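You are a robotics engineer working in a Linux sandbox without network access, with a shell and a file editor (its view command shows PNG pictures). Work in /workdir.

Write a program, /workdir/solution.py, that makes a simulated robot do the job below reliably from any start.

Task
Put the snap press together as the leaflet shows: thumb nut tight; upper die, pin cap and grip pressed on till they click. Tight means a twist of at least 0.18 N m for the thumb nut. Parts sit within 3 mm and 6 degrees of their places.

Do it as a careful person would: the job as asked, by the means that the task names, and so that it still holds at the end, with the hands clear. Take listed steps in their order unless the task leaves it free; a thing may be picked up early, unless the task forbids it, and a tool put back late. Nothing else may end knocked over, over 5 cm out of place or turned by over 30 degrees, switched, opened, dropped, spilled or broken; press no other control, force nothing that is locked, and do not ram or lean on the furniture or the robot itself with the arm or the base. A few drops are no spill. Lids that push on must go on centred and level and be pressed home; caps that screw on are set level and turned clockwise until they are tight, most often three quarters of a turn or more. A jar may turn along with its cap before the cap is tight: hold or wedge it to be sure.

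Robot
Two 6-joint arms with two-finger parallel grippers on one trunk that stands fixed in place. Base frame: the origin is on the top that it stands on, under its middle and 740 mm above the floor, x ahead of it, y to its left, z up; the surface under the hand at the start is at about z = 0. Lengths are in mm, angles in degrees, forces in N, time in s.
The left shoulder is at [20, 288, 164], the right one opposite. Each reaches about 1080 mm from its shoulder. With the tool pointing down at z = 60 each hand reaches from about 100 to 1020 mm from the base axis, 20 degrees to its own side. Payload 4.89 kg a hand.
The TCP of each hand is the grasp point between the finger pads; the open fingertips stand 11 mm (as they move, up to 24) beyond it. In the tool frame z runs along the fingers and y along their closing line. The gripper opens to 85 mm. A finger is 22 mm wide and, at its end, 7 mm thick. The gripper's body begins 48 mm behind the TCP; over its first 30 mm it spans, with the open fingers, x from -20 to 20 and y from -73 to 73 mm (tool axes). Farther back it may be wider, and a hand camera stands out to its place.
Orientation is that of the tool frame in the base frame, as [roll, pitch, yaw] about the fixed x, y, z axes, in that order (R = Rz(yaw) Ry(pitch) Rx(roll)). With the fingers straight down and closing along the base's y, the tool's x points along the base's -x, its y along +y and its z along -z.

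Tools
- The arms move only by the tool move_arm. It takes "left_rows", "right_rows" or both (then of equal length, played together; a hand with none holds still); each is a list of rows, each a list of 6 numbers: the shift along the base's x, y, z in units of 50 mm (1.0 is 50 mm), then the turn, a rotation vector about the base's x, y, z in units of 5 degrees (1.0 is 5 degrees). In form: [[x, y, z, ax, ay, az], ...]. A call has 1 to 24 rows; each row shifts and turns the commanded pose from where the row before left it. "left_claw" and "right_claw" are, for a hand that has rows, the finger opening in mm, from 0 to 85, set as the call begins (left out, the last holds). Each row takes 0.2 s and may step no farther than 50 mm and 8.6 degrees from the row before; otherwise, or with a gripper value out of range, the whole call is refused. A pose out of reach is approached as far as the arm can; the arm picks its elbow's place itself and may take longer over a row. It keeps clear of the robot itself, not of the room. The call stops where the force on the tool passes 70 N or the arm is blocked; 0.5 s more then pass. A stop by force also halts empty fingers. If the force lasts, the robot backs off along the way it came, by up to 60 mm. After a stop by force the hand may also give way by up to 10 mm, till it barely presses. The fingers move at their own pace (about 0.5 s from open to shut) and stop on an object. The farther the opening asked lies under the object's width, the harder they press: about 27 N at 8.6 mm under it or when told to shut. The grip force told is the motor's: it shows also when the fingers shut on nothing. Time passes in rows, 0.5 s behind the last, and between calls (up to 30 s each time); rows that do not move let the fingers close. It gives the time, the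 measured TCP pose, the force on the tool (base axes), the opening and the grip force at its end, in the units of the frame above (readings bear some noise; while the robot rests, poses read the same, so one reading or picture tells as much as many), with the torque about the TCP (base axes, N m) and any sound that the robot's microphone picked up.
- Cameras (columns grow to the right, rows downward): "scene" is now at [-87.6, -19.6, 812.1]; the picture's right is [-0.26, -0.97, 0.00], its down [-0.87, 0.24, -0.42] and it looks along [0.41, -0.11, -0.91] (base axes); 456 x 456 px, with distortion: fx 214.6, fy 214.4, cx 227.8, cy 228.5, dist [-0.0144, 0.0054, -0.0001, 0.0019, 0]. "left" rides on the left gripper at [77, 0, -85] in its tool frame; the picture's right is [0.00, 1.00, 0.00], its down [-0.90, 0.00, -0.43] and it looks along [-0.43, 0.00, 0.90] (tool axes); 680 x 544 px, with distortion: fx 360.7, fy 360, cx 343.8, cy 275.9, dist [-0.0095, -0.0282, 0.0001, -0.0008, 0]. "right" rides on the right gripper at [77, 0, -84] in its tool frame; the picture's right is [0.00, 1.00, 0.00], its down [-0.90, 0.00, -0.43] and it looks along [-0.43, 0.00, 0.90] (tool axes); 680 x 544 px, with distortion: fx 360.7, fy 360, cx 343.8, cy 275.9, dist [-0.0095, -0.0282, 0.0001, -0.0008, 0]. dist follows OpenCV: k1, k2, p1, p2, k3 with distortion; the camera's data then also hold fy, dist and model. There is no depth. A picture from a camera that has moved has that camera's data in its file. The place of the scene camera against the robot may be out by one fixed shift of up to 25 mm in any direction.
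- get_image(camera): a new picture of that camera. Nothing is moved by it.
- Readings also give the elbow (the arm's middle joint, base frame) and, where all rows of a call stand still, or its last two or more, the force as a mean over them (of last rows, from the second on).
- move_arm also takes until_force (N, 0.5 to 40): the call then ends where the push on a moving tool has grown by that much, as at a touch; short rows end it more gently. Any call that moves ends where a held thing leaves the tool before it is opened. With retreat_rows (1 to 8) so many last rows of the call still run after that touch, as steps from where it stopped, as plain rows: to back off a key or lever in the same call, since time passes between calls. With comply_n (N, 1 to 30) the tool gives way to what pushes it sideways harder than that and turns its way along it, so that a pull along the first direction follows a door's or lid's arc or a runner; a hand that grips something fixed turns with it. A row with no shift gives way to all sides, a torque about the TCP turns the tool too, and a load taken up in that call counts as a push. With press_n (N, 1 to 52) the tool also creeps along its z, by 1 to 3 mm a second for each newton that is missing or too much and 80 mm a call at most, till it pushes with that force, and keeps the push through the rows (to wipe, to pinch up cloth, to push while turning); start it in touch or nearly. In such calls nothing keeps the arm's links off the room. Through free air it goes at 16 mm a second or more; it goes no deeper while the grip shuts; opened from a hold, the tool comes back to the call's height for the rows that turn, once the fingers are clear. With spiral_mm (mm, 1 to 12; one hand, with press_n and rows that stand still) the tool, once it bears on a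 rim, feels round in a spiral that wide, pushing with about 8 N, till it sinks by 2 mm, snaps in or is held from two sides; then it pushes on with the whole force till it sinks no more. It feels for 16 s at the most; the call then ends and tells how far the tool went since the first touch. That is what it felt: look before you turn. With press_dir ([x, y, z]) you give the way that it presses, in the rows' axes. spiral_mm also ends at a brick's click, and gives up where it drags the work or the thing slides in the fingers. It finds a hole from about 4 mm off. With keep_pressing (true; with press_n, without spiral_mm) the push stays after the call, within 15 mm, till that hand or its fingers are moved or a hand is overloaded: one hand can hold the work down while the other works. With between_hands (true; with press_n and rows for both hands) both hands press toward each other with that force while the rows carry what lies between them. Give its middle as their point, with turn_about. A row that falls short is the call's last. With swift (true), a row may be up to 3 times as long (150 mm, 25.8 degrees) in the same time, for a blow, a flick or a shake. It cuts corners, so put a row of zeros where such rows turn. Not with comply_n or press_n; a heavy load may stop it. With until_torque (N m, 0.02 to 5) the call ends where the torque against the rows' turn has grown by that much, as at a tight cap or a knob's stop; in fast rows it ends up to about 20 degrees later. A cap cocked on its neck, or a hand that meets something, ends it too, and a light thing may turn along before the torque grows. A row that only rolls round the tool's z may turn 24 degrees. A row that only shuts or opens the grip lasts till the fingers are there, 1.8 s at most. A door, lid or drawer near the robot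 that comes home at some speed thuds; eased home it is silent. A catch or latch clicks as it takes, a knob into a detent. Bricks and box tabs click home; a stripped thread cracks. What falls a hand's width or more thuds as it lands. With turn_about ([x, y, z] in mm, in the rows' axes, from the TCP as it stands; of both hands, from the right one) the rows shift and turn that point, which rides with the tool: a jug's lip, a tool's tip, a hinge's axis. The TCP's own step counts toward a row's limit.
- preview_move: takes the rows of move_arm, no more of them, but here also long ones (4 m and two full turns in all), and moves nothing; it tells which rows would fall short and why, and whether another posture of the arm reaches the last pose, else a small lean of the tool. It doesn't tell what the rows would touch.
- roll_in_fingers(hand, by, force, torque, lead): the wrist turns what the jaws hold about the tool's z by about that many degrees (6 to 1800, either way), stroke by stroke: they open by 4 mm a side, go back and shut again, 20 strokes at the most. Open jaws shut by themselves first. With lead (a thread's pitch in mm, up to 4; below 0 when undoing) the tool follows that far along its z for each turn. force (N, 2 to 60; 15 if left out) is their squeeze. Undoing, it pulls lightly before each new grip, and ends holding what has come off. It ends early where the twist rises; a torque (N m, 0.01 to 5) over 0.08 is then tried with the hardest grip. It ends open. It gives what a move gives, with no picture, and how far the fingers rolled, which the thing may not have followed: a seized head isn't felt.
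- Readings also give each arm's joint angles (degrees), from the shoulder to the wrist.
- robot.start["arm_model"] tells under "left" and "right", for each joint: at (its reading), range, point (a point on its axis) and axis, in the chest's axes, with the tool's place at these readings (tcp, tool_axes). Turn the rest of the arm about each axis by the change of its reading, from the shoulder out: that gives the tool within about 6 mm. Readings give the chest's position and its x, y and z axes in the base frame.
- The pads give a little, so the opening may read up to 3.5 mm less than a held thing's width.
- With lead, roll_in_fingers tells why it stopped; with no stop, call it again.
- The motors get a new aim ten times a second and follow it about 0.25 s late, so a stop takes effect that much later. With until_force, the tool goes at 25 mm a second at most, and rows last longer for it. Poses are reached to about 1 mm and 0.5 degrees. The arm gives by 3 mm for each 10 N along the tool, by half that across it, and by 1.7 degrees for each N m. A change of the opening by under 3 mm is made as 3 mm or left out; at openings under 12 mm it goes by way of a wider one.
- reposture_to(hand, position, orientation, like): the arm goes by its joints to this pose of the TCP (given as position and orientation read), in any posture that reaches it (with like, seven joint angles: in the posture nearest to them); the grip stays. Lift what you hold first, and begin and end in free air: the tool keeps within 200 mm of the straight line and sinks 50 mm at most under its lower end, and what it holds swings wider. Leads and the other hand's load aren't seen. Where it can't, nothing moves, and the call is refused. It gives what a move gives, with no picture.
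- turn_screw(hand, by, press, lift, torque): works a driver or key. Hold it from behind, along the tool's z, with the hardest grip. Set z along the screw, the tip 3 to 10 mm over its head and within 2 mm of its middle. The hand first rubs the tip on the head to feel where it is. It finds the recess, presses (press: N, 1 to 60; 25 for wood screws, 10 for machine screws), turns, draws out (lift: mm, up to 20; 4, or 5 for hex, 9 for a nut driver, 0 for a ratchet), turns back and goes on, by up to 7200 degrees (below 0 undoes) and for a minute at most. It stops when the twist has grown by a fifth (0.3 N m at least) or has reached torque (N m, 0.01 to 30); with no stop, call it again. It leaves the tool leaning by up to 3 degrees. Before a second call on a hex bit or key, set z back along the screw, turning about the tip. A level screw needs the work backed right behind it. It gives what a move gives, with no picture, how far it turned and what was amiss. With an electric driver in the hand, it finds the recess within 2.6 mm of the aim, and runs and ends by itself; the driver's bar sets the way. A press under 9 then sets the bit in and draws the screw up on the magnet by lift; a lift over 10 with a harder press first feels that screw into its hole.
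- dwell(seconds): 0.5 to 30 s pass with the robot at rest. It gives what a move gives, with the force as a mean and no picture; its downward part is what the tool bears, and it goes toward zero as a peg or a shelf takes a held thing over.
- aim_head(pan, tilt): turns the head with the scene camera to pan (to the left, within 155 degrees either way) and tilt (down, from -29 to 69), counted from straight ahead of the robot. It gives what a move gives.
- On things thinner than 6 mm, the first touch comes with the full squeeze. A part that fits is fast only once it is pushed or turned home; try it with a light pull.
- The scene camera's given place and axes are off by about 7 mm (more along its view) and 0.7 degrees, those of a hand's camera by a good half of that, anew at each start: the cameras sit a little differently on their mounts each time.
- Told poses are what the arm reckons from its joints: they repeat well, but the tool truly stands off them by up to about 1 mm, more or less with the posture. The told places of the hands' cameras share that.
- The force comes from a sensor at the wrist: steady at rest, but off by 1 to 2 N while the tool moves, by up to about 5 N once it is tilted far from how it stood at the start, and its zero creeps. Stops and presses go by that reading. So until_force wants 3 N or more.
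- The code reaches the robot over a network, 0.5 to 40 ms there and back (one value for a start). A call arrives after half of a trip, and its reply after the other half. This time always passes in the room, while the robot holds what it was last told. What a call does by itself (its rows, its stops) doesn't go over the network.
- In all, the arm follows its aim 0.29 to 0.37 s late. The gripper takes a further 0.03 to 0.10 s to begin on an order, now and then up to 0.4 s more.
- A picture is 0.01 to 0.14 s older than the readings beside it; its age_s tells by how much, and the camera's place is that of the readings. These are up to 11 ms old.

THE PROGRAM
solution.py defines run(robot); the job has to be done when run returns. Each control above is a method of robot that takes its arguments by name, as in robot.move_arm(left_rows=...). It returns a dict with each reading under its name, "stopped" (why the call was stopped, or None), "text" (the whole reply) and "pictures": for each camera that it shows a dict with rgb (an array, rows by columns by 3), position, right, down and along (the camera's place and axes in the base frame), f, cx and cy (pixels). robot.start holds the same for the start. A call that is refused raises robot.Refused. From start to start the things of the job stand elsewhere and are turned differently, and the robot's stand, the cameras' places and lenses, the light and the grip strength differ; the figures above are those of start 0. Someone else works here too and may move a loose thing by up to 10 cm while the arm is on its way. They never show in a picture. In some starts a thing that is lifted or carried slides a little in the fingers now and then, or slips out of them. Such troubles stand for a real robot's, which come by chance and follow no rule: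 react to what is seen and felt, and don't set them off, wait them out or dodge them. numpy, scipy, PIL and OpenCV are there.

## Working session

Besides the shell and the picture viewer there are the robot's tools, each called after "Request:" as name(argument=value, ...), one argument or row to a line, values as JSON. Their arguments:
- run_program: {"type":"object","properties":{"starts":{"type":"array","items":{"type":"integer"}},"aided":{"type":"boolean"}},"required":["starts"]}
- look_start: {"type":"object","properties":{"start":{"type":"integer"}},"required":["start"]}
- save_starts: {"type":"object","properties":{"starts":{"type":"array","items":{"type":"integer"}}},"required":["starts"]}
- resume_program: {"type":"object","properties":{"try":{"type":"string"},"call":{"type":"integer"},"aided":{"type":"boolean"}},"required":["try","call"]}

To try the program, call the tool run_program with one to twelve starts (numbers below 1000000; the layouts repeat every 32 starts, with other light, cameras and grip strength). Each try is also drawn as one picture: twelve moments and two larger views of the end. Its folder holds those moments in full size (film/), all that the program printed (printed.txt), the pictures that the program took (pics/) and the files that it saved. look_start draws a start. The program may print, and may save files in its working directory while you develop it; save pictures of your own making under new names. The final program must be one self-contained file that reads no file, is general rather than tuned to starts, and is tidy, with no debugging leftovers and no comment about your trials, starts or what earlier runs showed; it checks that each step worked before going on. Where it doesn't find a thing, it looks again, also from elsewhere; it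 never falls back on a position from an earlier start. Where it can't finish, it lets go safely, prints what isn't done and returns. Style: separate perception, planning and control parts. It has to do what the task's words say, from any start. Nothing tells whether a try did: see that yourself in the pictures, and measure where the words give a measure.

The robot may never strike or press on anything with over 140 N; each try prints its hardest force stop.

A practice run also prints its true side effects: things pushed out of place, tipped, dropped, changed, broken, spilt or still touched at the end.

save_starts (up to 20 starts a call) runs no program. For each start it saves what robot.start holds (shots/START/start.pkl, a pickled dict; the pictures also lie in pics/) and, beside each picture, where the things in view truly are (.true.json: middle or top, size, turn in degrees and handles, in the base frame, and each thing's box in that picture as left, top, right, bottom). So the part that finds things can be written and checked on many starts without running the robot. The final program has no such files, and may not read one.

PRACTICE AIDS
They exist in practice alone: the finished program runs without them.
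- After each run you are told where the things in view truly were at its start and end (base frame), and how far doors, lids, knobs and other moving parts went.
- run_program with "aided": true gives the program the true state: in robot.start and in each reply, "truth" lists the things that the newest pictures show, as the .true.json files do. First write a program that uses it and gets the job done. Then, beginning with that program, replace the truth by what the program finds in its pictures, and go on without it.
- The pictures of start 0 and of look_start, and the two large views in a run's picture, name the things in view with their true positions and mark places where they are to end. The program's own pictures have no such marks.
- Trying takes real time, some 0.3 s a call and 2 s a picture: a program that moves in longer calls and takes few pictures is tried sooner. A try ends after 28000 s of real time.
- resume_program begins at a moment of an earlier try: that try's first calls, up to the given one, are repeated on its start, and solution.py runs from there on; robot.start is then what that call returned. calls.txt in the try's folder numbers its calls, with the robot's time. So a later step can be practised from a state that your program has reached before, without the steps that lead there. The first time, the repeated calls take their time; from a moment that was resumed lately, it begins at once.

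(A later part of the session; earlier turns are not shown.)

```bash
cd /workdir; cat src/c_perception.py
```

```text
# =============================================================================
# Perception
# =============================================================================

def ramp(values, zero, one):
    return np.clip((values - zero) / (one - zero), 0, 1)


def disc(width):
    return cv2.getStructuringElement(cv2.MORPH_ELLIPSE, (width, width))


def likeness_of(colour, red, blue, image):
    """How much each pixel looks like a colour, from its log(R / G) and log(B / G)."""
    if colour == "green":
        return ramp(red, -0.05, -0.2) * ramp(blue, 0.0, -0.1)
    if colour == "red":
        return ramp(red + blue, 0.3, 0.42)
    if colour == "brown":
        return ramp(red + blue / 2, 0.03, 0.08) * ramp(red + blue, 0.26, 0.18)
    if colour == "bench":
        return ramp(red + blue / 2, 0.08, 0.04) * ramp(red - blue, 0.14, 0.26) * ramp(red + blue, -0.4, -0.28)
    if colour == "brass":
        brass = ramp(red + blue, -0.25, -0.45) * ramp(red, -0.1, 0.0)
        glare = ramp(image[..., 1], 0.8, 0.92) * cv2.dilate(brass, disc(17))
        return np.maximum(brass, glare)
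    grey = ramp(red - blue, 0.32, 0.14) * ramp(red, -0.2, -0.1)
    if colour == "paper":
        bright = ramp(image[..., 1] / np.percentile(image[..., 1], 90), 0.66, 0.76).astype(np.float32)
        return cv2.morphologyEx(grey * bright, cv2.MORPH_CLOSE, np.ones((41, 41)))
    if colour == "wire":
        shade = np.log(image[..., 1] + 0.05)
        streaks = cv2.blur(np.abs(shade - cv2.medianBlur(shade, 5)), (5, 5))
        streaks = ramp(cv2.morphologyEx(streaks, cv2.MORPH_CLOSE, disc(5)), 0.012, 0.03)
        return np.maximum(streaks, grey * 0.5) * cv2.dilate(ramp(red - blue, 0.4, 0.25), disc(5))
    return grey


BENCH = (120, 620), (-680, 680)
FLOOR = Box((-400, 1000), (-1000, 1000), (-100, -3)).solid
BENCH_TINT = np.array([0.13, -0.27])


class Thing:
    """A rigid thing of the scene at the pose where it is believed to be."""

    def __init__(self, name, model, pose):
        self.name, self.model, self.pose = name, model, pose

    @property
    def solids(self):
        return self.model.solids.moved(self.pose)

    @property
    def centre(self):
        return carry(self.pose, self.model.centre)

    @property
    def middle(self):
        """Its own axes, set at its centre."""
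        return self.pose @ shift(*self.model.centre)

    @property
    def balls(self):
        return placed(self.pose, self.model.balls)

    @property
    def is_level(self):
        """Whether its z stands upright or lies flat."""
        return not 0.01 < abs(self.pose[2, 2]) < 0.99995

    def is_near(self, pose, distance, angle):
        axes = (2,) if self.model.is_round else (0, 2)
        return (np.linalg.norm(self.centre - self.at(pose).centre) < distance
                and all(angle_between(self.pose[:3, axis], pose[:3, axis]) < angle for axis in axes))

    def at(self, pose):
        return Thing(self.name, self.model, pose)

    def about_centre(self, move):
        return self.at(self.middle @ move @ shift(*-self.model.centre))


class Camera:
    """What is learnt about a camera: how it sits against its told pose, and its colour cast."""

    def __init__(self):
        self.pose, self.cast = SAME, None

    def balance(self, tints):
        """Takes the cast from the bench, which fills most of the camera's first picture."""
        if self.cast is None:
            offsets = tints.reshape(-1, 2)[::7] - BENCH_TINT
            counts, *bins = np.histogram2d(*offsets.T, bins=25, range=[(-0.125, 0.125)] * 2)
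            peak = np.unravel_index(cv2.GaussianBlur(counts, (0, 0), 1.5).argmax(), counts.shape)
            self.cast = np.array([edges[k] + 0.005 for edges, k in zip(bins, peak)], np.float32)
        return tints - self.cast


def paint(hulls, corner, size):
    """The mask of these convex patches in a window of a picture."""
    mask = np.zeros(size[::-1], np.uint8)
    for pixels in hulls:
        cv2.fillConvexPoly(mask, cv2.convexHull(np.round((pixels - corner) * 8).astype(np.int32)), 1, shift=3)
    return mask


class Lens:
    """Where a camera stands and how it projects; hands are the grippers as they stood."""

    def __init__(self, picture, frame, hands):
        self.frame, self.hands = frame, hands
        self.hand_solids = Solids.union([hand.solids for hand in hands]).grown(1.5)
        self.focal = np.array([picture["f"], picture.get("fy", picture["f"])])
        self.middle = np.array([picture["cx"], picture["cy"]])
        self.distortion = picture.get("dist", np.zeros(5))
        self.size = np.array(picture["rgb"].shape[1::-1])

    @property
    def eye(self):
        return self.frame[:3, 3]

    def project(self, points):
        local = carry(inverse(self.frame), points)
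        flat = local[..., :2] / np.maximum(local[..., 2:], 1)
        square = np.minimum((flat ** 2).sum(-1, keepdims=True), 2)
        k1, k2, p1, p2, k3 = self.distortion
        skew = np.array([p2, p1])
        scale = 1 + square * (k1 + square * (k2 + square * k3)) + 2 * (flat @ skew)[..., None]
        return np.clip((flat * scale + square * skew) * self.focal + self.middle, -9000, 9000)

    def frames(self, pixels, border=4):
        return ((pixels > border) & (pixels < self.size - 1 - border)).all(-1)

    def hulls(self, pose, pieces):
        """The convex pieces of a thing at this pose that lie ahead of the camera, as pixels."""
        pieces = (carry(pose, corners) for corners in pieces)
        return [self.project(piece) for piece in pieces if ((piece - self.eye) @ self.frame[:3, 2]).min() > 3]

    def silhouette(self, things, trim=True):
        return paint([hull for thing in things
                      for hull in self.hulls(thing.pose, thing.model.all_hulls if trim else thing.model.hulls)],
                     (0, 0), self.size)

    def outline(self, thing, others):
        """Points, pixels and pixel normals of the edges of a thing that can be seen."""
        edges = thing.model.outline(carry(inverse(thing.pose), self.eye))
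        points = carry(thing.pose, edges[:, :3])
        pixels = self.project(points)
        blockers = (others.grown(-1) + self.hand_solids).in_line(thing.centre, self.eye, thing.model.radius)
        seen = self.frames(pixels) & ~blockers.hide(points, self.eye)
        points, pixels = points[seen], pixels[seen]
        tangents = unit(self.project(points + 0.2 * edges[seen, 3:] @ thing.pose[:3, :3].T) - pixels)
        return points, pixels, tangents[:, ::-1] * (-1, 1)


def sample(image, pixels):
    pixels = pixels.astype(np.float32)
    return cv2.remap(image, pixels[..., 0], pixels[..., 1], cv2.INTER_CUBIC if image.ndim == 3 else cv2.INTER_LINEAR,
                     borderMode=cv2.BORDER_REPLICATE)


class View(Lens):
    """A picture; pose is the small error with which the arm held the camera for it."""

    def __init__(self, picture, camera, hands, pads):
        self.pads = pads
        self.told = shift(*picture["position"])
        self.told[:3, :3] = Rotation.from_matrix(
            np.column_stack([picture[axis] for axis in ("right", "down", "along")])).as_matrix()
        self.camera, self.pose = camera, SAME
        super().__init__(picture, None, hands)
        self.refresh()
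        self.image = cv2.GaussianBlur(picture["rgb"].astype(np.float32) / 255, (0, 0), 0.7)
        logs = np.log(cv2.GaussianBlur(self.image, (0, 0), 0.7) + 0.025)
        self.tints = camera.balance(logs[..., ::2] - logs[..., 1:2])
        self._likeness = {}

    def covered(self):
        """The pixels that the robot's hands take up."""
        return self.silhouette(self.hands)

    def refresh(self):
        self.frame = self.told @ self.camera.pose @ self.pose

    def likeness(self, colour):
        if colour not in self._likeness:
            self._likeness[colour] = likeness_of(colour, self.tints[..., 0], self.tints[..., 1], self.image)
        return self._likeness[colour]

    def cross_sections(self, thing, pixels, normals, steps):
        """Along each normal: how strong an edge there is, and how the thing's colour ends there."""
        tangents = normals[:, ::-1] * (-1, 1)
        lines = pixels[:, None] + normals[:, None] * steps[:, None]
        shades = sum(sample(self.image, lines + aside * tangents[:, None]) for aside in (-1.2, 0, 1.2)) / 3
        slopes = np.linalg.norm(np.gradient(shades, steps, axis=1), axis=2)
        slopes /= np.sqrt(shades.mean((1, 2)) + 0.02)[:, None]
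        flanks = pixels[:, None] + normals[:, None] * np.array([[-2.0], [2.0]])
        inside = sample(self.silhouette([thing], trim=False), flanks)
        outward = inside[:, :1].astype(float) - inside[:, 1:]
        width = round(4 / (steps[1] - steps[0]))
        kernel = np.r_[np.ones(width), 0, -np.ones(width)][None] / width
        fall = cv2.filter2D(sample(self.likeness(thing.model.colour), lines), -1, kernel,
                            borderType=cv2.BORDER_REPLICATE)
        return slopes, fall * outward

    def match(self, thing, pixels, normals, reach):
        """How far along each normal the edge really lies, and how much to trust that."""
        steps = np.arange(-reach - 4, reach + 4.1, 0.5)
        slopes, fall = self.cross_sections(thing, pixels, normals, steps)
        peaks = (slopes >= np.roll(slopes, 1, 1)) & (slopes > np.roll(slopes, -1, 1)) & (np.abs(steps) <= reach)
        quality = peaks * slopes / (slopes + 0.08) * np.maximum(0.5 + fall, 0.1)
        best = np.clip((quality * np.exp(-(steps / reach) ** 2)).argmax(1), 1, len(steps) - 2)
        rows = np.arange(len(best))
        before, top, after = (slopes[rows, best + k] for k in (-1, 0, 1))
        fine = np.clip((before - after) / np.minimum(2 * (before - 2 * top + after), -1e-9), -0.5, 0.5)
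        return steps[best] + 0.5 * fine, quality[rows, best] * (top > 0.025)


SLACK = (0.5, 0.5, 0.5, 0.08, 0.08, 0.08)
BETWEEN_ARMS = (1, 1, 1, 0.12, 0.12, 0.12)
ON_BENCH = (10, 10, 0, 0, 0, 10)
IN_FINGERS = (2, 0.25, 2, 0.5, 2, 0.5)
ASKEW_IN_FINGERS = (3, 0.5, 3, 4, 4, 4)


def solids_of(things):
    return Solids.union([thing.solids for thing in things])


def sightings(thing, views, known):
    """What a fit of a thing rests on: each view, with the solids that may hide the thing in it."""
    others = solids_of(other for other in known if other.name != thing.name)
    return [(view, thing, others) for view in views]


def fit(seen, freedoms, reaches=(6, 4, 3, 2, 2)):
    """Adjusts poses so that the edges of the things seen fall on the edges in the pictures.

    A freedom is (owner, spreads) or (owner, spreads, frame): the owner's pose may
    shift along and turn about the frame's axes by about so much.  Owners are
    things, cameras or views.
    """
    owners = [freedom[0] for freedom in freedoms]
    frames = [freedom[2] if len(freedom) > 2 else freedom[0].middle if isinstance(freedom[0], Thing) else None
              for freedom in freedoms]
    firsts = [owner.pose for owner in owners]
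    firmness = 1 / np.maximum(np.concatenate([freedom[1] for freedom in freedoms]), 1e-4) ** 2
    change = np.zeros(6 * len(owners))
    for reach in reaches:
        equations = []
        for view, thing, others in seen:
            points, pixels, normals = view.outline(thing, others)
            if len(points) < 4:
                continue
            local = carry(inverse(view.frame), points)
            sideways = normals * view.focal / local[:, 2:]
            pull = np.column_stack([sideways, -(sideways * local[:, :2]).sum(1) / local[:, 2]]) @ view.frame[:3, :3].T
            rates = np.zeros((len(points), len(change)))
            for k, owner in enumerate(owners):
                if owner in (thing, view, view.camera):
                    frame, sign = (frames[k], 1) if owner is thing else (view.frame, -1)
                    origin = carry(frame, change[6 * k:6 * k + 3] * (owner is thing))
                    twist = np.radians(np.cross(points - origin, pull))
                    rates[:, 6 * k:6 * k + 6] = sign * np.hstack([pull @ frame[:3, :3], twist @ frame[:3, :3]])
            equations.append((rates, *view.match(thing, pixels, normals, reach)))
        if not equations:
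            return
        rates, offsets, trust = (np.concatenate(part) for part in zip(*equations))
        step = np.zeros_like(change)
        for width in (reach, reach / 2, reach / 3, reach / 3):
            weights = trust / (1 + ((offsets - rates @ step) / width) ** 2) ** 2 / max(1, reach / 3) ** 2
            step = np.linalg.solve(rates.T @ (rates * weights[:, None]) + np.diag(firmness),
                                   rates.T @ (weights * offsets) - firmness * change)
        change += step
        for owner, frame, first, amounts in zip(owners, frames, firsts, change.reshape(-1, 6)):
            move = shift(*amounts[:3]) @ turn(*amounts[3:])
            owner.pose = first @ move if frame is None else frame @ move @ inverse(frame) @ first
        for view, _, _ in seen:
            view.refresh()


def sharpness(seen):
    """From 0 to 1, how well the pictures bear out the edges of the things seen."""
    grades = []
    for view, thing, others in seen:
        _, pixels, normals = view.outline(thing, others)
        if len(pixels) >= 4:
            steps = np.arange(-5, 5.1, 0.5)
            slopes, _ = view.cross_sections(thing, pixels, normals, steps)
            close = slopes[:, np.abs(steps) <= 0.6].max(1)
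            beside = np.median(slopes[:, np.abs(steps) > 1.6], axis=1)
            grades += list(np.clip((close - beside) / (close + 0.04), 0, 1))
    return sum(grades) / (len(grades) + 5)


def calibrate(press, views, known):
    """Learns the pose of the press and how the cameras sit, from the press and the finger pads."""
    seen = sightings(press, views, known)
    cameras = list(dict.fromkeys(view.camera for view in views))
    freedoms = [(press, (5, 5, 0, 0, 0, 3))] + [(camera, (3, 3, 7, 0.4, 0.4, 0.4)) for camera in cameras]
    fit(seen, freedoms, (16, 12, 8, 6, 4, 3))
    fingers = [copy.copy(view) for view in views]
    for view in fingers:
        view.hand_solids = Solids()
    fit(seen + [(view, view.pads, Solids()) for view in fingers],
        freedoms + [(view, SLACK) for view in views], (6, 4, 3, 2, 2, 2))
    return min(sharpness([sighting]) for sighting in seen)


def follow_up(thing, views, known):
    """Corrects the pose of a thing that lies still by the last of these views; tells whether it is there."""
    lean = 0.2 if thing.is_level and abs(thing.pose[2, 2]) > 0.5 else 2
    spreads = (2, 2, 1, lean, lean, 0 if thing.model.is_round else 2)
    for reaches, slack in (((6, 4, 3, 2, 2), SLACK), ((14, 10, 6, 4, 3, 2), BETWEEN_ARMS)):
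        fit(sightings(thing, views, known), [(thing, spreads)] + [(view, slack) for view in views[:-1]], reaches)
        grade = sharpness(sightings(thing, views[-1:], known))
        if grade > 0.4:
            break
    return grade > 0.25


def slid(thing, pinch, views, known):
    """The pose of a held thing, which may have slid and turned between the pads, about their pinch."""
    def tried(x, z, angle, spreads):
        guess = thing.at(pinch @ shift(x, 0, z) @ turn(0, angle, 0) @ inverse(pinch) @ thing.pose)
        seen = sightings(guess, views, known)
        fit(seen, [(guess, spreads, pinch)], (8, 6, 4, 3, 2))
        return sharpness(seen), guess.pose

    grade, pose = tried(0, 0, 0, IN_FINGERS)
    for doubtful, slips in (
            (0.55, itertools.product((-6, 0, 6), (-6, 0, 6), (-16, -8, 0, 8, 16), [IN_FINGERS])),
            (0.35, itertools.product((-8, 0, 8), (-8, 0, 8), range(-48, 49, 12), [ASKEW_IN_FINGERS]))):
        if grade < doubtful:
            (best, found), = by_score(itertools.starmap(tried, slips), 1)
            if best > max(grade + 0.05, 0.35):
                grade, pose = best, found
    return pose


class Patches:
    """The patches of one colour in a view that no known thing accounts for."""

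    def __init__(self, view, colour, known):
        taken = view.silhouette([thing for thing in known if (thing.model.colour == "brown") == (colour == "brown")])
        self.view = view
        self.open = 1 - cv2.dilate(taken | view.covered, disc(5)).astype(np.float32)
        self.map = cv2.morphologyEx(view.likeness(colour), cv2.MORPH_CLOSE, disc(3)) * self.open

    def shows(self, points):
        pixels = self.view.project(points)
        return self.view.frames(pixels) & (sample(self.view.covered, pixels) == 0)

    def blobs(self, points, girth):
        """How much the points lie in the middle of a patch about so thick."""
        widths = girth * self.view.focal[0] / np.linalg.norm(points - self.view.eye, axis=-1)
        sizes = np.round(np.log(widths) / 0.3)
        pixels, shown, scores = self.view.project(points), self.shows(points), np.zeros(widths.shape)
        for size in np.unique(sizes[shown]):
            inner, outer = (cv2.blur(self.map, (round(math.exp(0.3 * size) * times) | 1,) * 2) for times in (0.8, 2.2))
            scores += (shown & (sizes == size)) * sample(inner - outer, pixels)
        return scores

    def overlap(self, thing):
        """The areas that the thing's silhouette and the patches there have in common, and in all."""
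        hulls = self.view.hulls(thing.pose, thing.model.hulls)
        pixels = np.vstack(hulls or [np.full((1, 2), -99)])
        border = int(np.clip(0.15 * np.ptp(pixels, axis=0).min(), 6, 40))
        low = np.clip(pixels.min(0) - border - 2, 0, self.view.size).astype(int)
        high = np.clip(pixels.max(0) + border + 2, 0, self.view.size).astype(int)
        if (high <= low).any():
            return 0, 0
        window = np.s_[low[1]:high[1], low[0]:high[0]]
        mask = paint(hulls, low, high - low)
        rim = cv2.dilate(mask, np.ones((2 * border + 1,) * 2, np.uint8)) - mask
        shown = self.map[window]
        due = np.where(paint(self.view.hulls(thing.pose, thing.model.mirrors), low, high - low),
                       np.maximum(shown, 0.2), 0.2 + 0.8 * self.open[window])
        return (shown * mask).sum(), (due * mask + shown * rim).sum()


def overlap(thing, patches):
    common, either = np.sum([patch.overlap(thing) for patch in patches], axis=0)
    return common / (either + 1)


def climb(thing, patches, spreads):
    """Shifts and turns a thing, as far as its spreads let it, to where it overlaps best."""
    best = overlap(thing, patches)
    moves = [move for move, free in zip(np.diag([thing.model.radius / 12 + 1.5] * 3 + [9] * 3), spreads) if free]
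    for scale, move, sign in itertools.product((1, 0.4), moves * 2, (1, -1)):
        step = shift(*sign * scale * move[:3]) @ turn(*sign * scale * move[3:])
        for _ in range(8):
            moved = thing.about_centre(step)
            score = overlap(moved, patches)
            if score <= best:
                break
            thing, best = moved, score
    return best, thing


def spots(patches, girth, region, count):
    """Places in a region (three spans) where the views agree on a patch about so thick."""
    step = max(3.0, girth / 8)
    grid = np.stack(np.meshgrid(spread(*region[0], step), spread(*region[1], step), spread(*region[2], 2 * step)), -1)
    grid = grid.reshape(len(grid), -1, 3)
    seen = sum((patch.shows(grid) for patch in patches), np.zeros(grid.shape[:2]))
    scores = sum(patch.blobs(grid, girth) for patch in patches) / (seen + 1.0) * (seen >= min(2, len(patches)))
    scores, grid, found = scores[scores > 0.04], grid[scores > 0.04], []
    while len(found) < count and len(scores):
        found.append(grid[scores.argmax()])
        apart = np.linalg.norm((grid - found[-1])[:, :2], axis=1) > girth * 0.45
        scores, grid = scores[apart], grid[apart]
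    return found


def likely_turns(model, upright_only):
    if upright_only:
        return [turn(0, 0, yaw) for yaw in (range(-30, 31, 10) if model is LEAFLET else range(0, 360, 15))]
    if model.is_round:
        return [turn(0, 0, yaw) @ turn(0, tilt, 0) for tilt, step in
                ((0, 360), (25, 60), (50, 30), (75, 22), (90, 22), (105, 22), (130, 45), (180, 360))
                for yaw in range(0, 360, step)]
    return [turn(0, 0, yaw) @ turn(*lean) for yaw in range(0, 180, 10)
            for lean in ((0, 0, 0), (30, 0, 0), (-30, 0, 0), (90, 0, 0), (0, 90, 0))]


def by_score(entries, count):
    return sorted(entries, key=lambda entry: -entry[0])[:count]


def varied(entries, count, crowd):
    """The best of some entries (score, thing, ...), with no more than a crowd of them at one place."""
    kept = []
    for entry in by_score(entries, len(entries)):
        apart = [np.linalg.norm(entry[1].centre - other[1].centre) for other in kept]
        if sum(distance < 20 + entry[1].model.radius / 3 for distance in apart) < crowd:
            kept.append(entry)
    return kept[:count]


def look_alikes(thing, patches):
    """Other poses in which a thing would show much the same silhouette, as (overlap, thing)."""
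    model = thing.model
    if model.is_round:
        axes = UP, UP + 0.02, thing.pose[:3, 2] * (1, 1, 0) + 1e-6
        turns = [pointing(axis) @ twin for axis in axes for twin in model.twins]
        others = [thing.at(shift(*thing.centre) @ turned @ shift(*-model.centre)) for turned in turns]
    else:
        others = [thing.about_centre(twin @ turn(*roll * model.length_axis))
                  for twin in model.twins for roll in range(-80, 81, 20)]
        others = [other for _, other in by_score(((overlap(other, patches), other) for other in others), 14)]
    return [climb(other, patches, (1, 1, 1)) for other in others]


def search(thing, views, known, region, upright_only=False, tried=()):
    """Looks for a thing in a region; gives (merit, thing) for the best poses, the best first.

    Poses to be tried besides may be given.  A merit runs from 0 to 1.
    """
    model, known = thing.model, [other for other in known if other.name != thing.name]
    spreads = ON_BENCH if upright_only else (10, 10, 10, 20, 20, 0 if model.is_round else 20)
    patches = [Patches(view, model.colour, known) for view in views]
    blockers = solids_of(known).grown(-3)

    def witnesses(point):
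        clear = [patch for patch in patches if patch.shows(point[None, None]).all()
                 and (upright_only or not blockers.hide(point[None] + 5 * UP, patch.view.eye).all())]
        return sorted(clear, key=lambda patch: np.linalg.norm(patch.view.eye - point))[:4] or patches

    def rated(guess, near):
        seen = sightings(guess, [patch.view for patch in near], known)
        stands = model.is_round and guess.is_level and abs(guess.pose[2, 2]) > 0.5
        fit(seen, [(guess, (10, 10, 10, 0, 0, 0) if stands else spreads)], (8, 5, 4, 3, 2))
        stayed = any(guess.is_near(pose, 7, 10) for pose in tried)
        sunk = 0 if upright_only or stayed else -(blockers + FLOOR).clearance(guess.balls, 0)
        askew = 0.25 < abs(guess.pose[2, 2]) < 0.98
        merit = (overlap(guess, near) + 2 * sharpness(seen)) / 3
        return merit - 0.02 * sunk - 0.03 * askew + 0.02 * stands + 0.04 * stayed, guess

    rough, wide = [], np.ptp(region[0]) > 99 and not upright_only
    for spot in spots(patches, model.girth, region, 16 if wide else 8):
        near = witnesses(spot)
        guesses = (thing.at(shift(*spot) @ turned @ shift(*-model.centre))
                   for turned in likely_turns(model, upright_only))
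        rough += by_score(((overlap(guess, near), guess, near) for guess in guesses), 3 if wide else 6)
    climbed = varied([(*climb(guess, near, spreads), near) for _, guess, near in by_score(rough, 30 if wide else 14)],
                     9, 2 if wide else 8)
    starts = [(guess, near) for _, guess, near in climbed]
    starts += [(thing.at(pose), witnesses(thing.at(pose).centre)) for pose in tried]
    results = [rated(guess.about_centre(twin), near) for guess, near in starts for twin in model.twins]
    for _, guess in [] if upright_only else varied(results, 3 if wide else 1, 1):
        near = witnesses(guess.centre)
        results += [rated(other, near) for _, other in look_alikes(guess, near)]
    return by_score(results, len(results))


def candidates(results, count):
    """The things at the most promising places that a search has given."""
    return [thing for merit, thing in varied(results, count, 1) if merit > 0.25]


def heaps(views, known):
    """Columns around what else lies on the bench: the places where no view shows the bare top."""
    cell = 12.0
    grid = np.stack(np.meshgrid(np.arange(*BENCH[0], cell), np.arange(*BENCH[1], cell), np.arange(6, 90, cell)), -1)
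    strange, plain = 0, 0
    for view in views:
        pixels = view.project(grid.reshape(len(grid), -1, 3))
        tall = view.silhouette([thing for thing in known if thing.centre[2] > 80]) | view.covered
        shown = view.frames(pixels) & (sample(cv2.dilate(tall, disc(15)), pixels) == 0)
        usual = np.maximum(view.likeness("bench"), cv2.dilate(view.silhouette(known), disc(7)))
        usual = sample(usual, pixels) > 0.5
        strange, plain = strange + (shown & ~usual), plain + (shown & usual)
    filled = ((strange >= 2) & (plain <= strange / 4)).reshape(grid.shape[:3])
    ground = cv2.morphologyEx(filled[..., 0].astype(np.uint8), cv2.MORPH_OPEN, np.ones((3, 3), np.uint8))
    heights = ground * np.cumprod(filled, axis=2).sum(2) * cell
    return Solids.union([Solids.one(shift(*grid[i, j, 0, :2], 0), (cell / 2, cell / 2, heights[i, j]), False)
                         for i, j in np.argwhere(heights)])
```

```bash
cd /workdir; cat src/d_planning.py
```

```text
# =============================================================================
# Planning
# =============================================================================

TRAVEL_GAP = 14.0
FREE_GAP = 22.0
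LEAST_GAP, AMPLE_GAP = 1.2, 3.0
LIFT = 32.0
PICK_PLAY, RELEASE_PLAY = 11, 8
JOINT_LEVERS = np.array([800, 900, 700, 400, 320, 130]) * math.pi / 180
EASY_JOINTS = np.array([20, 0, 100, 100, 90, 0])
LIMP = 12.0


def arm_solids(side, pose, opening):
    """An arm with its hand as an obstacle for the other one."""
    links = arm_chain(side, arm_joints(side, pose, LIMP))[1]
    rods = [Rod(a - unit(b - a) * radius * 0.8, b + unit(b - a) * radius * 0.8, radius).solid for a, b, radius in links]
    return Solids.union(rods).moved(SAME, -12) + hand_model(round(opening)).solids.moved(pose, -3)


@functools.lru_cache(maxsize=None)
def hand_balls(opening, play=0):
    """The skin of the hand, with a margin that grows with the distance from the fingertips.

    With play, it takes in the fingers both at the opening and so much wider.
    """
    balls = hand_model(opening + play).balls.copy()
    if play:
        balls = np.vstack([balls] + [Box((-11, 11), (y, y), (0, fingertip(opening)), grid=4.5).balls
                                     for y in (-opening / 2, opening / 2)])
    balls[:, 3] += np.clip(-balls[:, 2] / 20, 0, 4)
    return balls


class Space:
    """The room that one arm has among a set of obstacles."""

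    def __init__(self, side, obstacles, opening, play=0, load=Shape.balls):
        """load holds the balls, in the tool frame, of a part that is carried."""
        self.side, self.obstacles = side, obstacles
        self.balls = np.vstack([hand_balls(round(opening), play), load])

    def hand_gap(self, pose, cap=30.0):
        return self.obstacles.clearance(placed(pose, self.balls), cap)

    def arm_gap(self, joints, cap=30.0):
        pose, links = arm_chain(self.side, joints)
        chains = [rod_balls(*link) for link in links]
        gap = self.obstacles.clearance(np.vstack(chains[1:] + [chains[0][3:]]), cap)
        hand = placed(pose, np.array([(0, 0, -120, 45), (0, 0, -60, 70), (0, 0, 0, 50), (80, 0, -100, 28)]))
        for moving, fixed in ((np.vstack([hand, *chains[4:]]), chains[0]), (hand, chains[2])):
            apart = np.linalg.norm(moving[:, None, :3] - fixed[None, :, :3], axis=2)
            gap = min(gap, (apart - moving[:, 3:] - fixed[:, 3]).min())
        return gap

    def gap(self, joints, cap=30.0):
        return min(self.hand_gap(arm_chain(self.side, joints)[0], cap), self.arm_gap(joints, cap))

    def admits_arm(self, pose):
        joints = arm_joints(self.side, pose)
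        return joints is not None and self.arm_gap(joints, TRAVEL_GAP + 1) > TRAVEL_GAP

    def admits(self, pose):
        """Whether the tool at this pose is in reach and in free air."""
        return self.admits_arm(pose) and self.hand_gap(pose) > TRAVEL_GAP

    def way_out(self, pose, wanted=FREE_GAP):
        """The pose in free air to which the roomiest straight way leads from this one, or None."""
        gap = self.hand_gap(pose)
        if gap >= wanted:
            return pose
        back = -pose[:3, 2]
        level = unit(back * (1, 1, 0))
        best, least_cost = None, math.inf
        for way in map(unit, (back, UP, back + UP, level, level + back, (0, -1, 0), (0, 1, 0), (-1, 0, 0), (1, 0, 0),
                              (0, -2, 1))):
            cost = 0.0
            for gone in range(5, 160, 5):
                there = shift(*gone * way) @ pose
                room = self.hand_gap(there)
                cost += 1 / max(room, 0.5) ** 2
                if room < np.clip(gap, -2, 2) - 0.5 or cost >= 0.9 * least_cost:
                    break
                if room >= wanted:
                    if self.admits_arm(there):
                        best, least_cost = there, cost
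                    break
        return self.way_out(pose, wanted - 7) if best is None and wanted > TRAVEL_GAP else best

    def _leg_is_free(self, a, b, gap_a, gap_b):
        """Whether a straight move of the joints keeps its distance, as far as its ends allow."""
        length = np.linalg.norm((b - a) * JOINT_LEVERS) + 1e-6
        gone = 0.0
        while gone < length:
            need = min(TRAVEL_GAP, gap_a - 1 + 0.05 * gone, gap_b - 1 + 0.05 * (length - gone))
            gap = self.gap(a + (b - a) * gone / length, 70)
            if gap < need:
                return False
            gone += max(5.0, gap - need / 2)
        return True

    def _stand_offs(self, joints):
        """Postures that the arm can reach by lifting or drawing back the tool."""
        pose, gap = arm_chain(self.side, joints)[0], self.gap(joints)
        postures = [joints]
        for up, back in ((50, 0), (0, 50), (60, 50), (0, 110), (130, 0), (120, 80), (220, 0), (220, 60)):
            posture = arm_joints(self.side, shift(0, 0, up) @ pose @ shift(0, 0, -back), 4)
            if posture is not None and self._leg_is_free(joints, posture, gap, TRAVEL_GAP + 1):
                postures.append(posture)
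        return postures

    def route(self, start, goal):
        """Postures that lead clear of everything from one tool pose to another, or None."""
        first, last = arm_joints(self.side, start, LIMP), arm_joints(self.side, goal, 4)
        if first is None or last is None or self.gap(last) < AMPLE_GAP:
            return None

        def free(a, b):
            return self._leg_is_free(a, b, self.gap(a), self.gap(b))

        def duration(path):
            return sum(np.abs(b - a).max() for a, b in zip(path, path[1:]))

        if free(first, last):
            return [first, last]
        pairs = list(itertools.product(self._stand_offs(first), self._stand_offs(last)))
        for path in sorted(([first, a, b, last] for a, b in pairs), key=duration):
            if free(path[1], path[2]):
                return path
        dice = np.random.default_rng(0)
        for _ in range(300):
            a, b = pairs[dice.integers(len(pairs))]
            via = np.clip(a + (b - a) * dice.random() + dice.normal(0, 22, 6), *JOINT_RANGE.T)
            if self.gap(via) > TRAVEL_GAP + 5 and free(a, via) and free(via, b):
                return [first, a, via, b, last]
        return None


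def strain(side, pose):
    """How far from an easy posture the arm is at a tool pose; infinite if it is out of reach."""
    joints = arm_joints(side, pose)
    if joints is None:
        return math.inf
    spare = np.abs(JOINT_RANGE - joints[:, None]).min()
    return float((((joints - EASY_JOINTS) / (150, 150, 150, 130, 80, 250)) ** 2).sum() + ramp(spare, 20, 0))


def viewpoint(target, distance, heading, tilt, roll=180):
    """The tool pose from which the hand's camera sees a target well clear of the fingers."""
    return (shift(*target) @ leaning(heading, tilt, roll) @ shift(0, 0, -distance)
            @ turn(0, 15, 0) @ shift(*-CAMERA_PLACE))


def viewpoints(side, start, thing, blockers, eyes, distances, tilts):
    """Tool poses for a look at a thing, the best first.

    A good one shows much of it, from another side than the eyes that have seen
    it already, and is near the pose at which the tool starts.
    """
    now = arm_joints(side, start, LIMP)
    rated = []
    for distance, tilt, heading, roll in itertools.product(distances, tilts, range(0, 360, 15), (180, 0)):
        pose = viewpoint(thing.centre, distance, heading, tilt, roll)
        joints = arm_joints(side, pose)
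        if joints is None:
            continue
        eye = carry(pose, CAMERA_PLACE)
        points = carry(thing.pose, thing.model.outline(carry(inverse(thing.pose), eye))[:, :3])
        shown = 1 - blockers.in_line(thing.centre, eye, thing.model.radius).hide(points, eye).mean()
        novelty = min([math.sin(math.radians(angle_between(eye - thing.centre, other - thing.centre)))
                       for other in eyes], default=1)
        worth = shown * min(novelty, 0.9) * distances[0] / distance
        rated.append((worth - 0.0012 * np.abs(joints - now).max() - 0.03 * strain(side, pose), pose))
    return [pose for _, pose in by_score(rated, len(rated))]


def grasps_on(model, handle):
    """The ways to take a part by one handle, as (quality, tool pose in the handle's frame)."""
    tip, hand = fingertip(handle.width), hand_model(round(handle.width + 4)).solids
    first, last = handle.span
    line = np.outer(np.arange(first + 0.25, last, 0.5), UP)
    skin, centre = placed(inverse(handle.frame), model.balls), carry(inverse(handle.frame), model.centre)
    heights = spread(first - 3, last + 6, max(min(2.5, model.radius / 8), (last - first) / 6))
    found = {}
    for slant, height, depth in itertools.product(range(0, 151, 10), heights, (-3.5, -2, 0, 1.5, 3, 5.5, 8, 11, 15)):
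        grasp = shift(0, 0, height) @ leaning(0, slant) @ shift(0, 0, depth + handle.depth - tip)
        across, _, along = carry(inverse(grasp), line).T
        insets = np.minimum(10 - np.abs(across), tip - 1 - handle.depth - along)
        on_pad = (insets > 0) & (along > tip - 30 + handle.depth)
        length = 0.5 * on_pad.sum()
        if length >= 4 and hand.clearance(placed(inverse(grasp), skin), 1) > 0:
            leverage = 0 if model.is_round else abs(line[on_pad, 2].mean() - centre[2])
            flaws = (handle.flaw + abs(slant - handle.slant) / 120 + 0.01 * abs(across[on_pad].mean())
                     + 0.004 * (depth + leverage))
            quality = min(length / min(last - first, 18), 1) + 0.6 * min(insets[on_pad].max() / 7, 1) - flaws
            found[slant, round(grasp[0, 3]), round(grasp[2, 3])] = quality, grasp
    return found.values()


@dataclass(frozen=True, eq=False)
class Grasp:
    """A way to hold a part: poses are the tool's on the part, one for each turn that a round part allows."""
    quality: float
    handle: Handle
    poses: np.ndarray


@functools.lru_cache(maxsize=None)
def grasps(name):
    """The ways to hold a part, the best first."""
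    model, found = MODELS[name], []
    for handle in PARTS[name].handles:
        for (quality, hold), roll in itertools.product(grasps_on(model, handle), (SAME, turn(0, 0, 180))):
            poses = handle.frame @ spins(name) @ hold @ roll
            found += [Grasp(quality, handle, alike) for alike in ([poses] if model.is_round else poses[:, None])]
    return sorted(found, key=lambda grasp: -grasp.quality)


@functools.lru_cache(maxsize=None)
def spins(name):
    """The turns about its handle that make no difference to the fingers."""
    return np.array([turn(0, 0, angle) for angle in range(0, 360, 10 if MODELS[name].is_round else 180)])


def best_stance(space, choices, passes):
    """Of some tool poses, the roomiest and easiest one as (score, index), or None.

    passes are the shifts of that pose through which the tool has to get as well.
    """
    hopeful = np.flatnonzero(choices[:, 2, 3] - TOOL_LENGTH * choices[:, 2, 2] > 60)
    for balls, reach in ((space.balls[space.balls[:, 2] > 15][::2], 40), (space.balls[::9], 200)):
        if not len(hopeful):
            return None
        points = balls[:, :3] @ choices[hopeful, :3, :3].transpose(0, 2, 1) + choices[hopeful, None, :3, 3]
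        close = space.obstacles.near(choices[:, :3, 3].mean(0), reach + np.ptp(choices[:, :3, 3], axis=0).max() / 2)
        gaps = close.distances(points.reshape(-1, 3)).min(0, initial=99).reshape(-1, len(balls)) - balls[:, 3]
        hopeful = hopeful[gaps.min(1) >= LEAST_GAP]
    best = None
    for effort, index in sorted((0.15 * strain(space.side, choices[index]), index) for index in hopeful):
        if effort == math.inf or (best is not None and best[0] >= 1 - effort):
            break
        stops, gap = [way @ choices[index] for way in (SAME, *passes)], AMPLE_GAP
        for stop in stops:
            gap = space.hand_gap(stop, gap) if gap >= LEAST_GAP else gap
        score = 0.5 + 0.5 * gap / AMPLE_GAP - effort
        if gap >= LEAST_GAP and (best is None or score > best[0]) and all(map(space.admits_arm, (stops[0], stops[-1]))):
            score -= 0.15 * (1 - space.arm_gap(arm_joints(space.side, stops[0]), 50) / 50)
            best = max(best or (score, index), (score, index))
    return best


def as_gripped(model, handle, held):
    """The pose of a part in the tool frame, once the pads have squared and centred it."""
    frame = held @ handle.frame
    middle = carry(frame, (0, 0, np.clip(carry(inverse(frame), (0, 0, 17))[2], *handle.span)))
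    across = frame[:3, 1] * np.sign(frame[1, 1])
    if model.is_round:
        across = unit(np.array([0, 1, 0]) - frame[1, 2] * frame[:3, 2])
    squared = turn(*unit(cross(across, (0, 1, 0))) * angle_between(across, (0, 1, 0)))
    return shift(middle[0], 0, middle[2]) @ squared @ shift(*-middle) @ held


@dataclass(frozen=True)
class Place:
    """Where a part is to go.

    seat is its pose on the host, and entry leads from there, in the host's
    axes, to where the part is still clear of the host.  helpers tells, for
    each hand that may bring the part, what room the other one needs there.
    """
    host: Thing
    seat: np.ndarray
    entry: np.ndarray
    helpers: dict = field(default_factory=lambda: {side: Solids() for side in SIDES})

    @property
    def pose(self):
        return self.host.pose @ self.seat

    @property
    def poised(self):
        return self.host.pose @ shift(*self.entry) @ self.seat

    @property
    def way(self):
        """The direction in which the part goes in."""
        return -unit(self.host.pose[:3, :3] @ self.entry)

    def at(self, pose):
        return replace(self, seat=inverse(self.host.pose) @ pose)

    def way_back(self, thing):
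        """The shift that frees a part: back along its way in if it has got part of that way, else upward."""
        back = (self.poised - thing.pose)[:3, 3]
        on_way = np.linalg.norm(cross(back, self.way)) < 2.5 and 0 < -back @ self.way < np.linalg.norm(self.entry) + 3
        return self.way * (back @ self.way) if on_way else LIFT * UP


def plan_seat(name, side, handle, held, place, obstacles):
    """Of the turns that a part may have at its place, the best as it is held: (score, place), or None."""
    if side not in place.helpers:
        return None
    seats = place.pose @ (spins(name) if MODELS[name].is_round else SAME[None])
    way_in = [shift(*share * place.host.pose[:3, :3] @ place.entry) for share in (0.5, 1)]
    space = Space(side, obstacles + place.helpers[side], handle.width, RELEASE_PLAY)
    stance = best_stance(space, seats @ inverse(held), way_in)
    return stance and (stance[0], place.at(seats[stance[1]]))


def takings(name, side, pose, obstacles):
    """A function that gives the best stance for taking a part at this pose with a grasp."""
    spaces = {handle: Space(side, obstacles, handle.width, PICK_PLAY) for handle in PARTS[name].handles}
    return functools.cache(lambda grasp: best_stance(spaces[grasp.handle], pose @ grasp.poses, [shift(0, 0, LIFT)]))


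def settings(name, side, place, obstacles):
    """A function that gives the best stance for setting a part at this place with a grasp."""
    return functools.cache(lambda grasp: plan_seat(
        name, side, grasp.handle, as_gripped(MODELS[name], grasp.handle, inverse(grasp.poses[0])), place, obstacles))


def best_grasp(name, first, second, is_fit=bool):
    """The grasp that is best for two such functions and passes a last test, or None."""
    best, best_score = None, -math.inf
    for grasp in grasps(name):
        if grasp.quality + 1.75 < best_score:
            break
        if first(grasp) and grasp.quality + first(grasp)[0] + 0.9 > best_score and second(grasp):
            score = grasp.quality + first(grasp)[0] + second(grasp)[0]
            if score > best_score and is_fit(grasp):
                best, best_score = grasp, score
    return best


@dataclass(frozen=True)
class Stopover(Place):
    """A place to lay a part down at; rest is its pose when it has been let go and lies flat."""
    rest: np.ndarray = None


def stopovers(thing, press, boards, obstacles):
    """Yields places on the boards, then on the bench, where there is room to lay a part down."""
    def lying(lean):
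        part = thing.at(turn(0, 90, 0) if thing.model.is_round else turn(*lean * thing.model.length_axis))
        return shift(*-part.centre[:2], 1.5 - part.balls[:, 2].min()) @ part.pose

    areas = [(board, (-70, 70), ys, BOARD_TOP) for board in boards for ys in ((0, 60), (-60, 0))]
    areas += [(press, (-100, 120), (150 * side, 480 * side), 0) for side in (1, -1)]
    areas.sort(key=lambda area: np.linalg.norm(carry(area[0].pose, (0, np.mean(area[2]), 0)) - thing.centre))
    for host, xs, ys, level in sorted(areas, key=lambda area: area[0] is press):
        tall = obstacles.above(level + 2)
        spots = np.array(list(itertools.product(spread(*xs, 10), spread(*ys, 10), [level])))
        room = np.minimum(tall.distances(carry(host.pose, spots)).min(0), thing.model.radius + 40)
        spot = spots[(room - 0.02 * np.linalg.norm(carry(host.pose, spots) - thing.centre, axis=1)).argmax()]
        for yaw in (90, 45, 135, 270, 315, 225, 0, 180):
            frame = shift(*spot) @ turn(0, 0, yaw)
            rest = host.pose @ frame @ lying(0)
            if tall.clearance(thing.at(rest).balls) > 8:
                for lean in (0,) if thing.model.is_round else (0, -LEAN, LEAN):
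                    yield Stopover(host, frame @ lying(lean), 8 * UP, rest=rest)


def rested(thing, obstacles):
    """The pose of a thing when it is set exactly on what it is close above."""
    gap = obstacles.clearance(thing.balls)
    return shift(0, 0, -gap) @ thing.pose if abs(gap) < 2 else thing.pose


def plan_move(thing, place, spots, obstacles):
    """The side, handle, tool pose on the part and goal for the next move of a part, or None.

    obstacles holds what is in the way of each arm, the better placed one first.
    The goal is the place asked for or, if no grasp serves both for taking and
    for setting the part, one of the spots from which one does.
    """
    name, ground = thing.name, obstacles["left"]
    take = {side: takings(name, side, rested(thing, ground), solids) for side, solids in obstacles.items()}
    mount = {side: settings(name, side, place, solids) for side, solids in obstacles.items()}

    def move(side, grasp, goal):
        return side, grasp.handle, grasp.poses[take[side](grasp)[1]], goal

    @functools.cache
    def gets_there(side, grasp):
        held = as_gripped(thing.model, grasp.handle, inverse(grasp.poses[0]))
        space = Space(side, obstacles[side], grasp.handle.width, load=placed(held, thing.model.balls))
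        before = space.way_out(mount[side](grasp)[1].poised @ inverse(held))
        return before is not None and space.admits(before)

    def leads_on(spot, side):
        retake = takings(name, side, rested(thing.at(spot.rest), ground), obstacles[side])
        return any(mount[side](grasp) and retake(grasp) and gets_there(side, grasp) for grasp in grasps(name))

    for side in obstacles:
        if grasp := best_grasp(name, mount[side], take[side], functools.partial(gets_there, side)):
            return move(side, grasp, place)
    for spot, side in itertools.product(spots, obstacles):
        grasp = best_grasp(name, take[side], settings(name, side, spot, obstacles[side]))
        if grasp and any(leads_on(spot, other) for other in obstacles):
            return move(side, grasp, spot)
    return None


BRACE_LEAD = 7.0


def braces(side, point, push, obstacles):
    """Yields tool poses just short of where the shut fingertips push on a point, the best first."""
    space, tips = Space(side, obstacles, 0), np.array([(x, y, fingertip(0)) for x in (-8, 8) for y in (-5, 5)])
    rated = []
    for slant, heading, roll in itertools.product((0, 20, 35, 50, 65), range(0, 360, 30), (0, 90, 180, 270)):
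        pose = pointing(-push) @ leaning(heading, slant, roll)
        depths = carry(pose, tips) @ push
        foremost = carry(pose, tips[depths > depths.max() - 0.5].mean(0))
        pose = shift(*point - foremost - BRACE_LEAD * push) @ pose
        rated.append((-slant / 150 - 0.15 * strain(side, pose), pose))
    for _, pose in by_score(rated, len(rated)):
        if space.admits_arm(pose) and space.hand_gap(pose) > 4 and space.admits(pose @ shift(0, 0, -25)):
            yield pose


STROKE_STEP = 7


def plan_stroke(side, seat, obstacles):
    """The tool poses of the longest clockwise stroke that a hand can make with the thumb nut."""
    space = Space(side, obstacles, KNURL.width, RELEASE_PLAY)
    best = []
    for slant, roll in itertools.product((25, 35), (0, 180)):
        hold = shift(0, 0, 9 + slant / 8) @ leaning(0, slant, roll) @ shift(0, 0, 5 - fingertip(KNURL.width))
        poses = [seat @ turn(0, 0, -angle) @ hold for angle in range(-119, 120, STROKE_STEP)]
        for free, stroke in itertools.groupby(poses, lambda pose: space.hand_gap(pose, 4) > 2.5
                                              and space.admits_arm(pose)):
            best = max(best, list(stroke) if free else [], key=len)
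    return best
```

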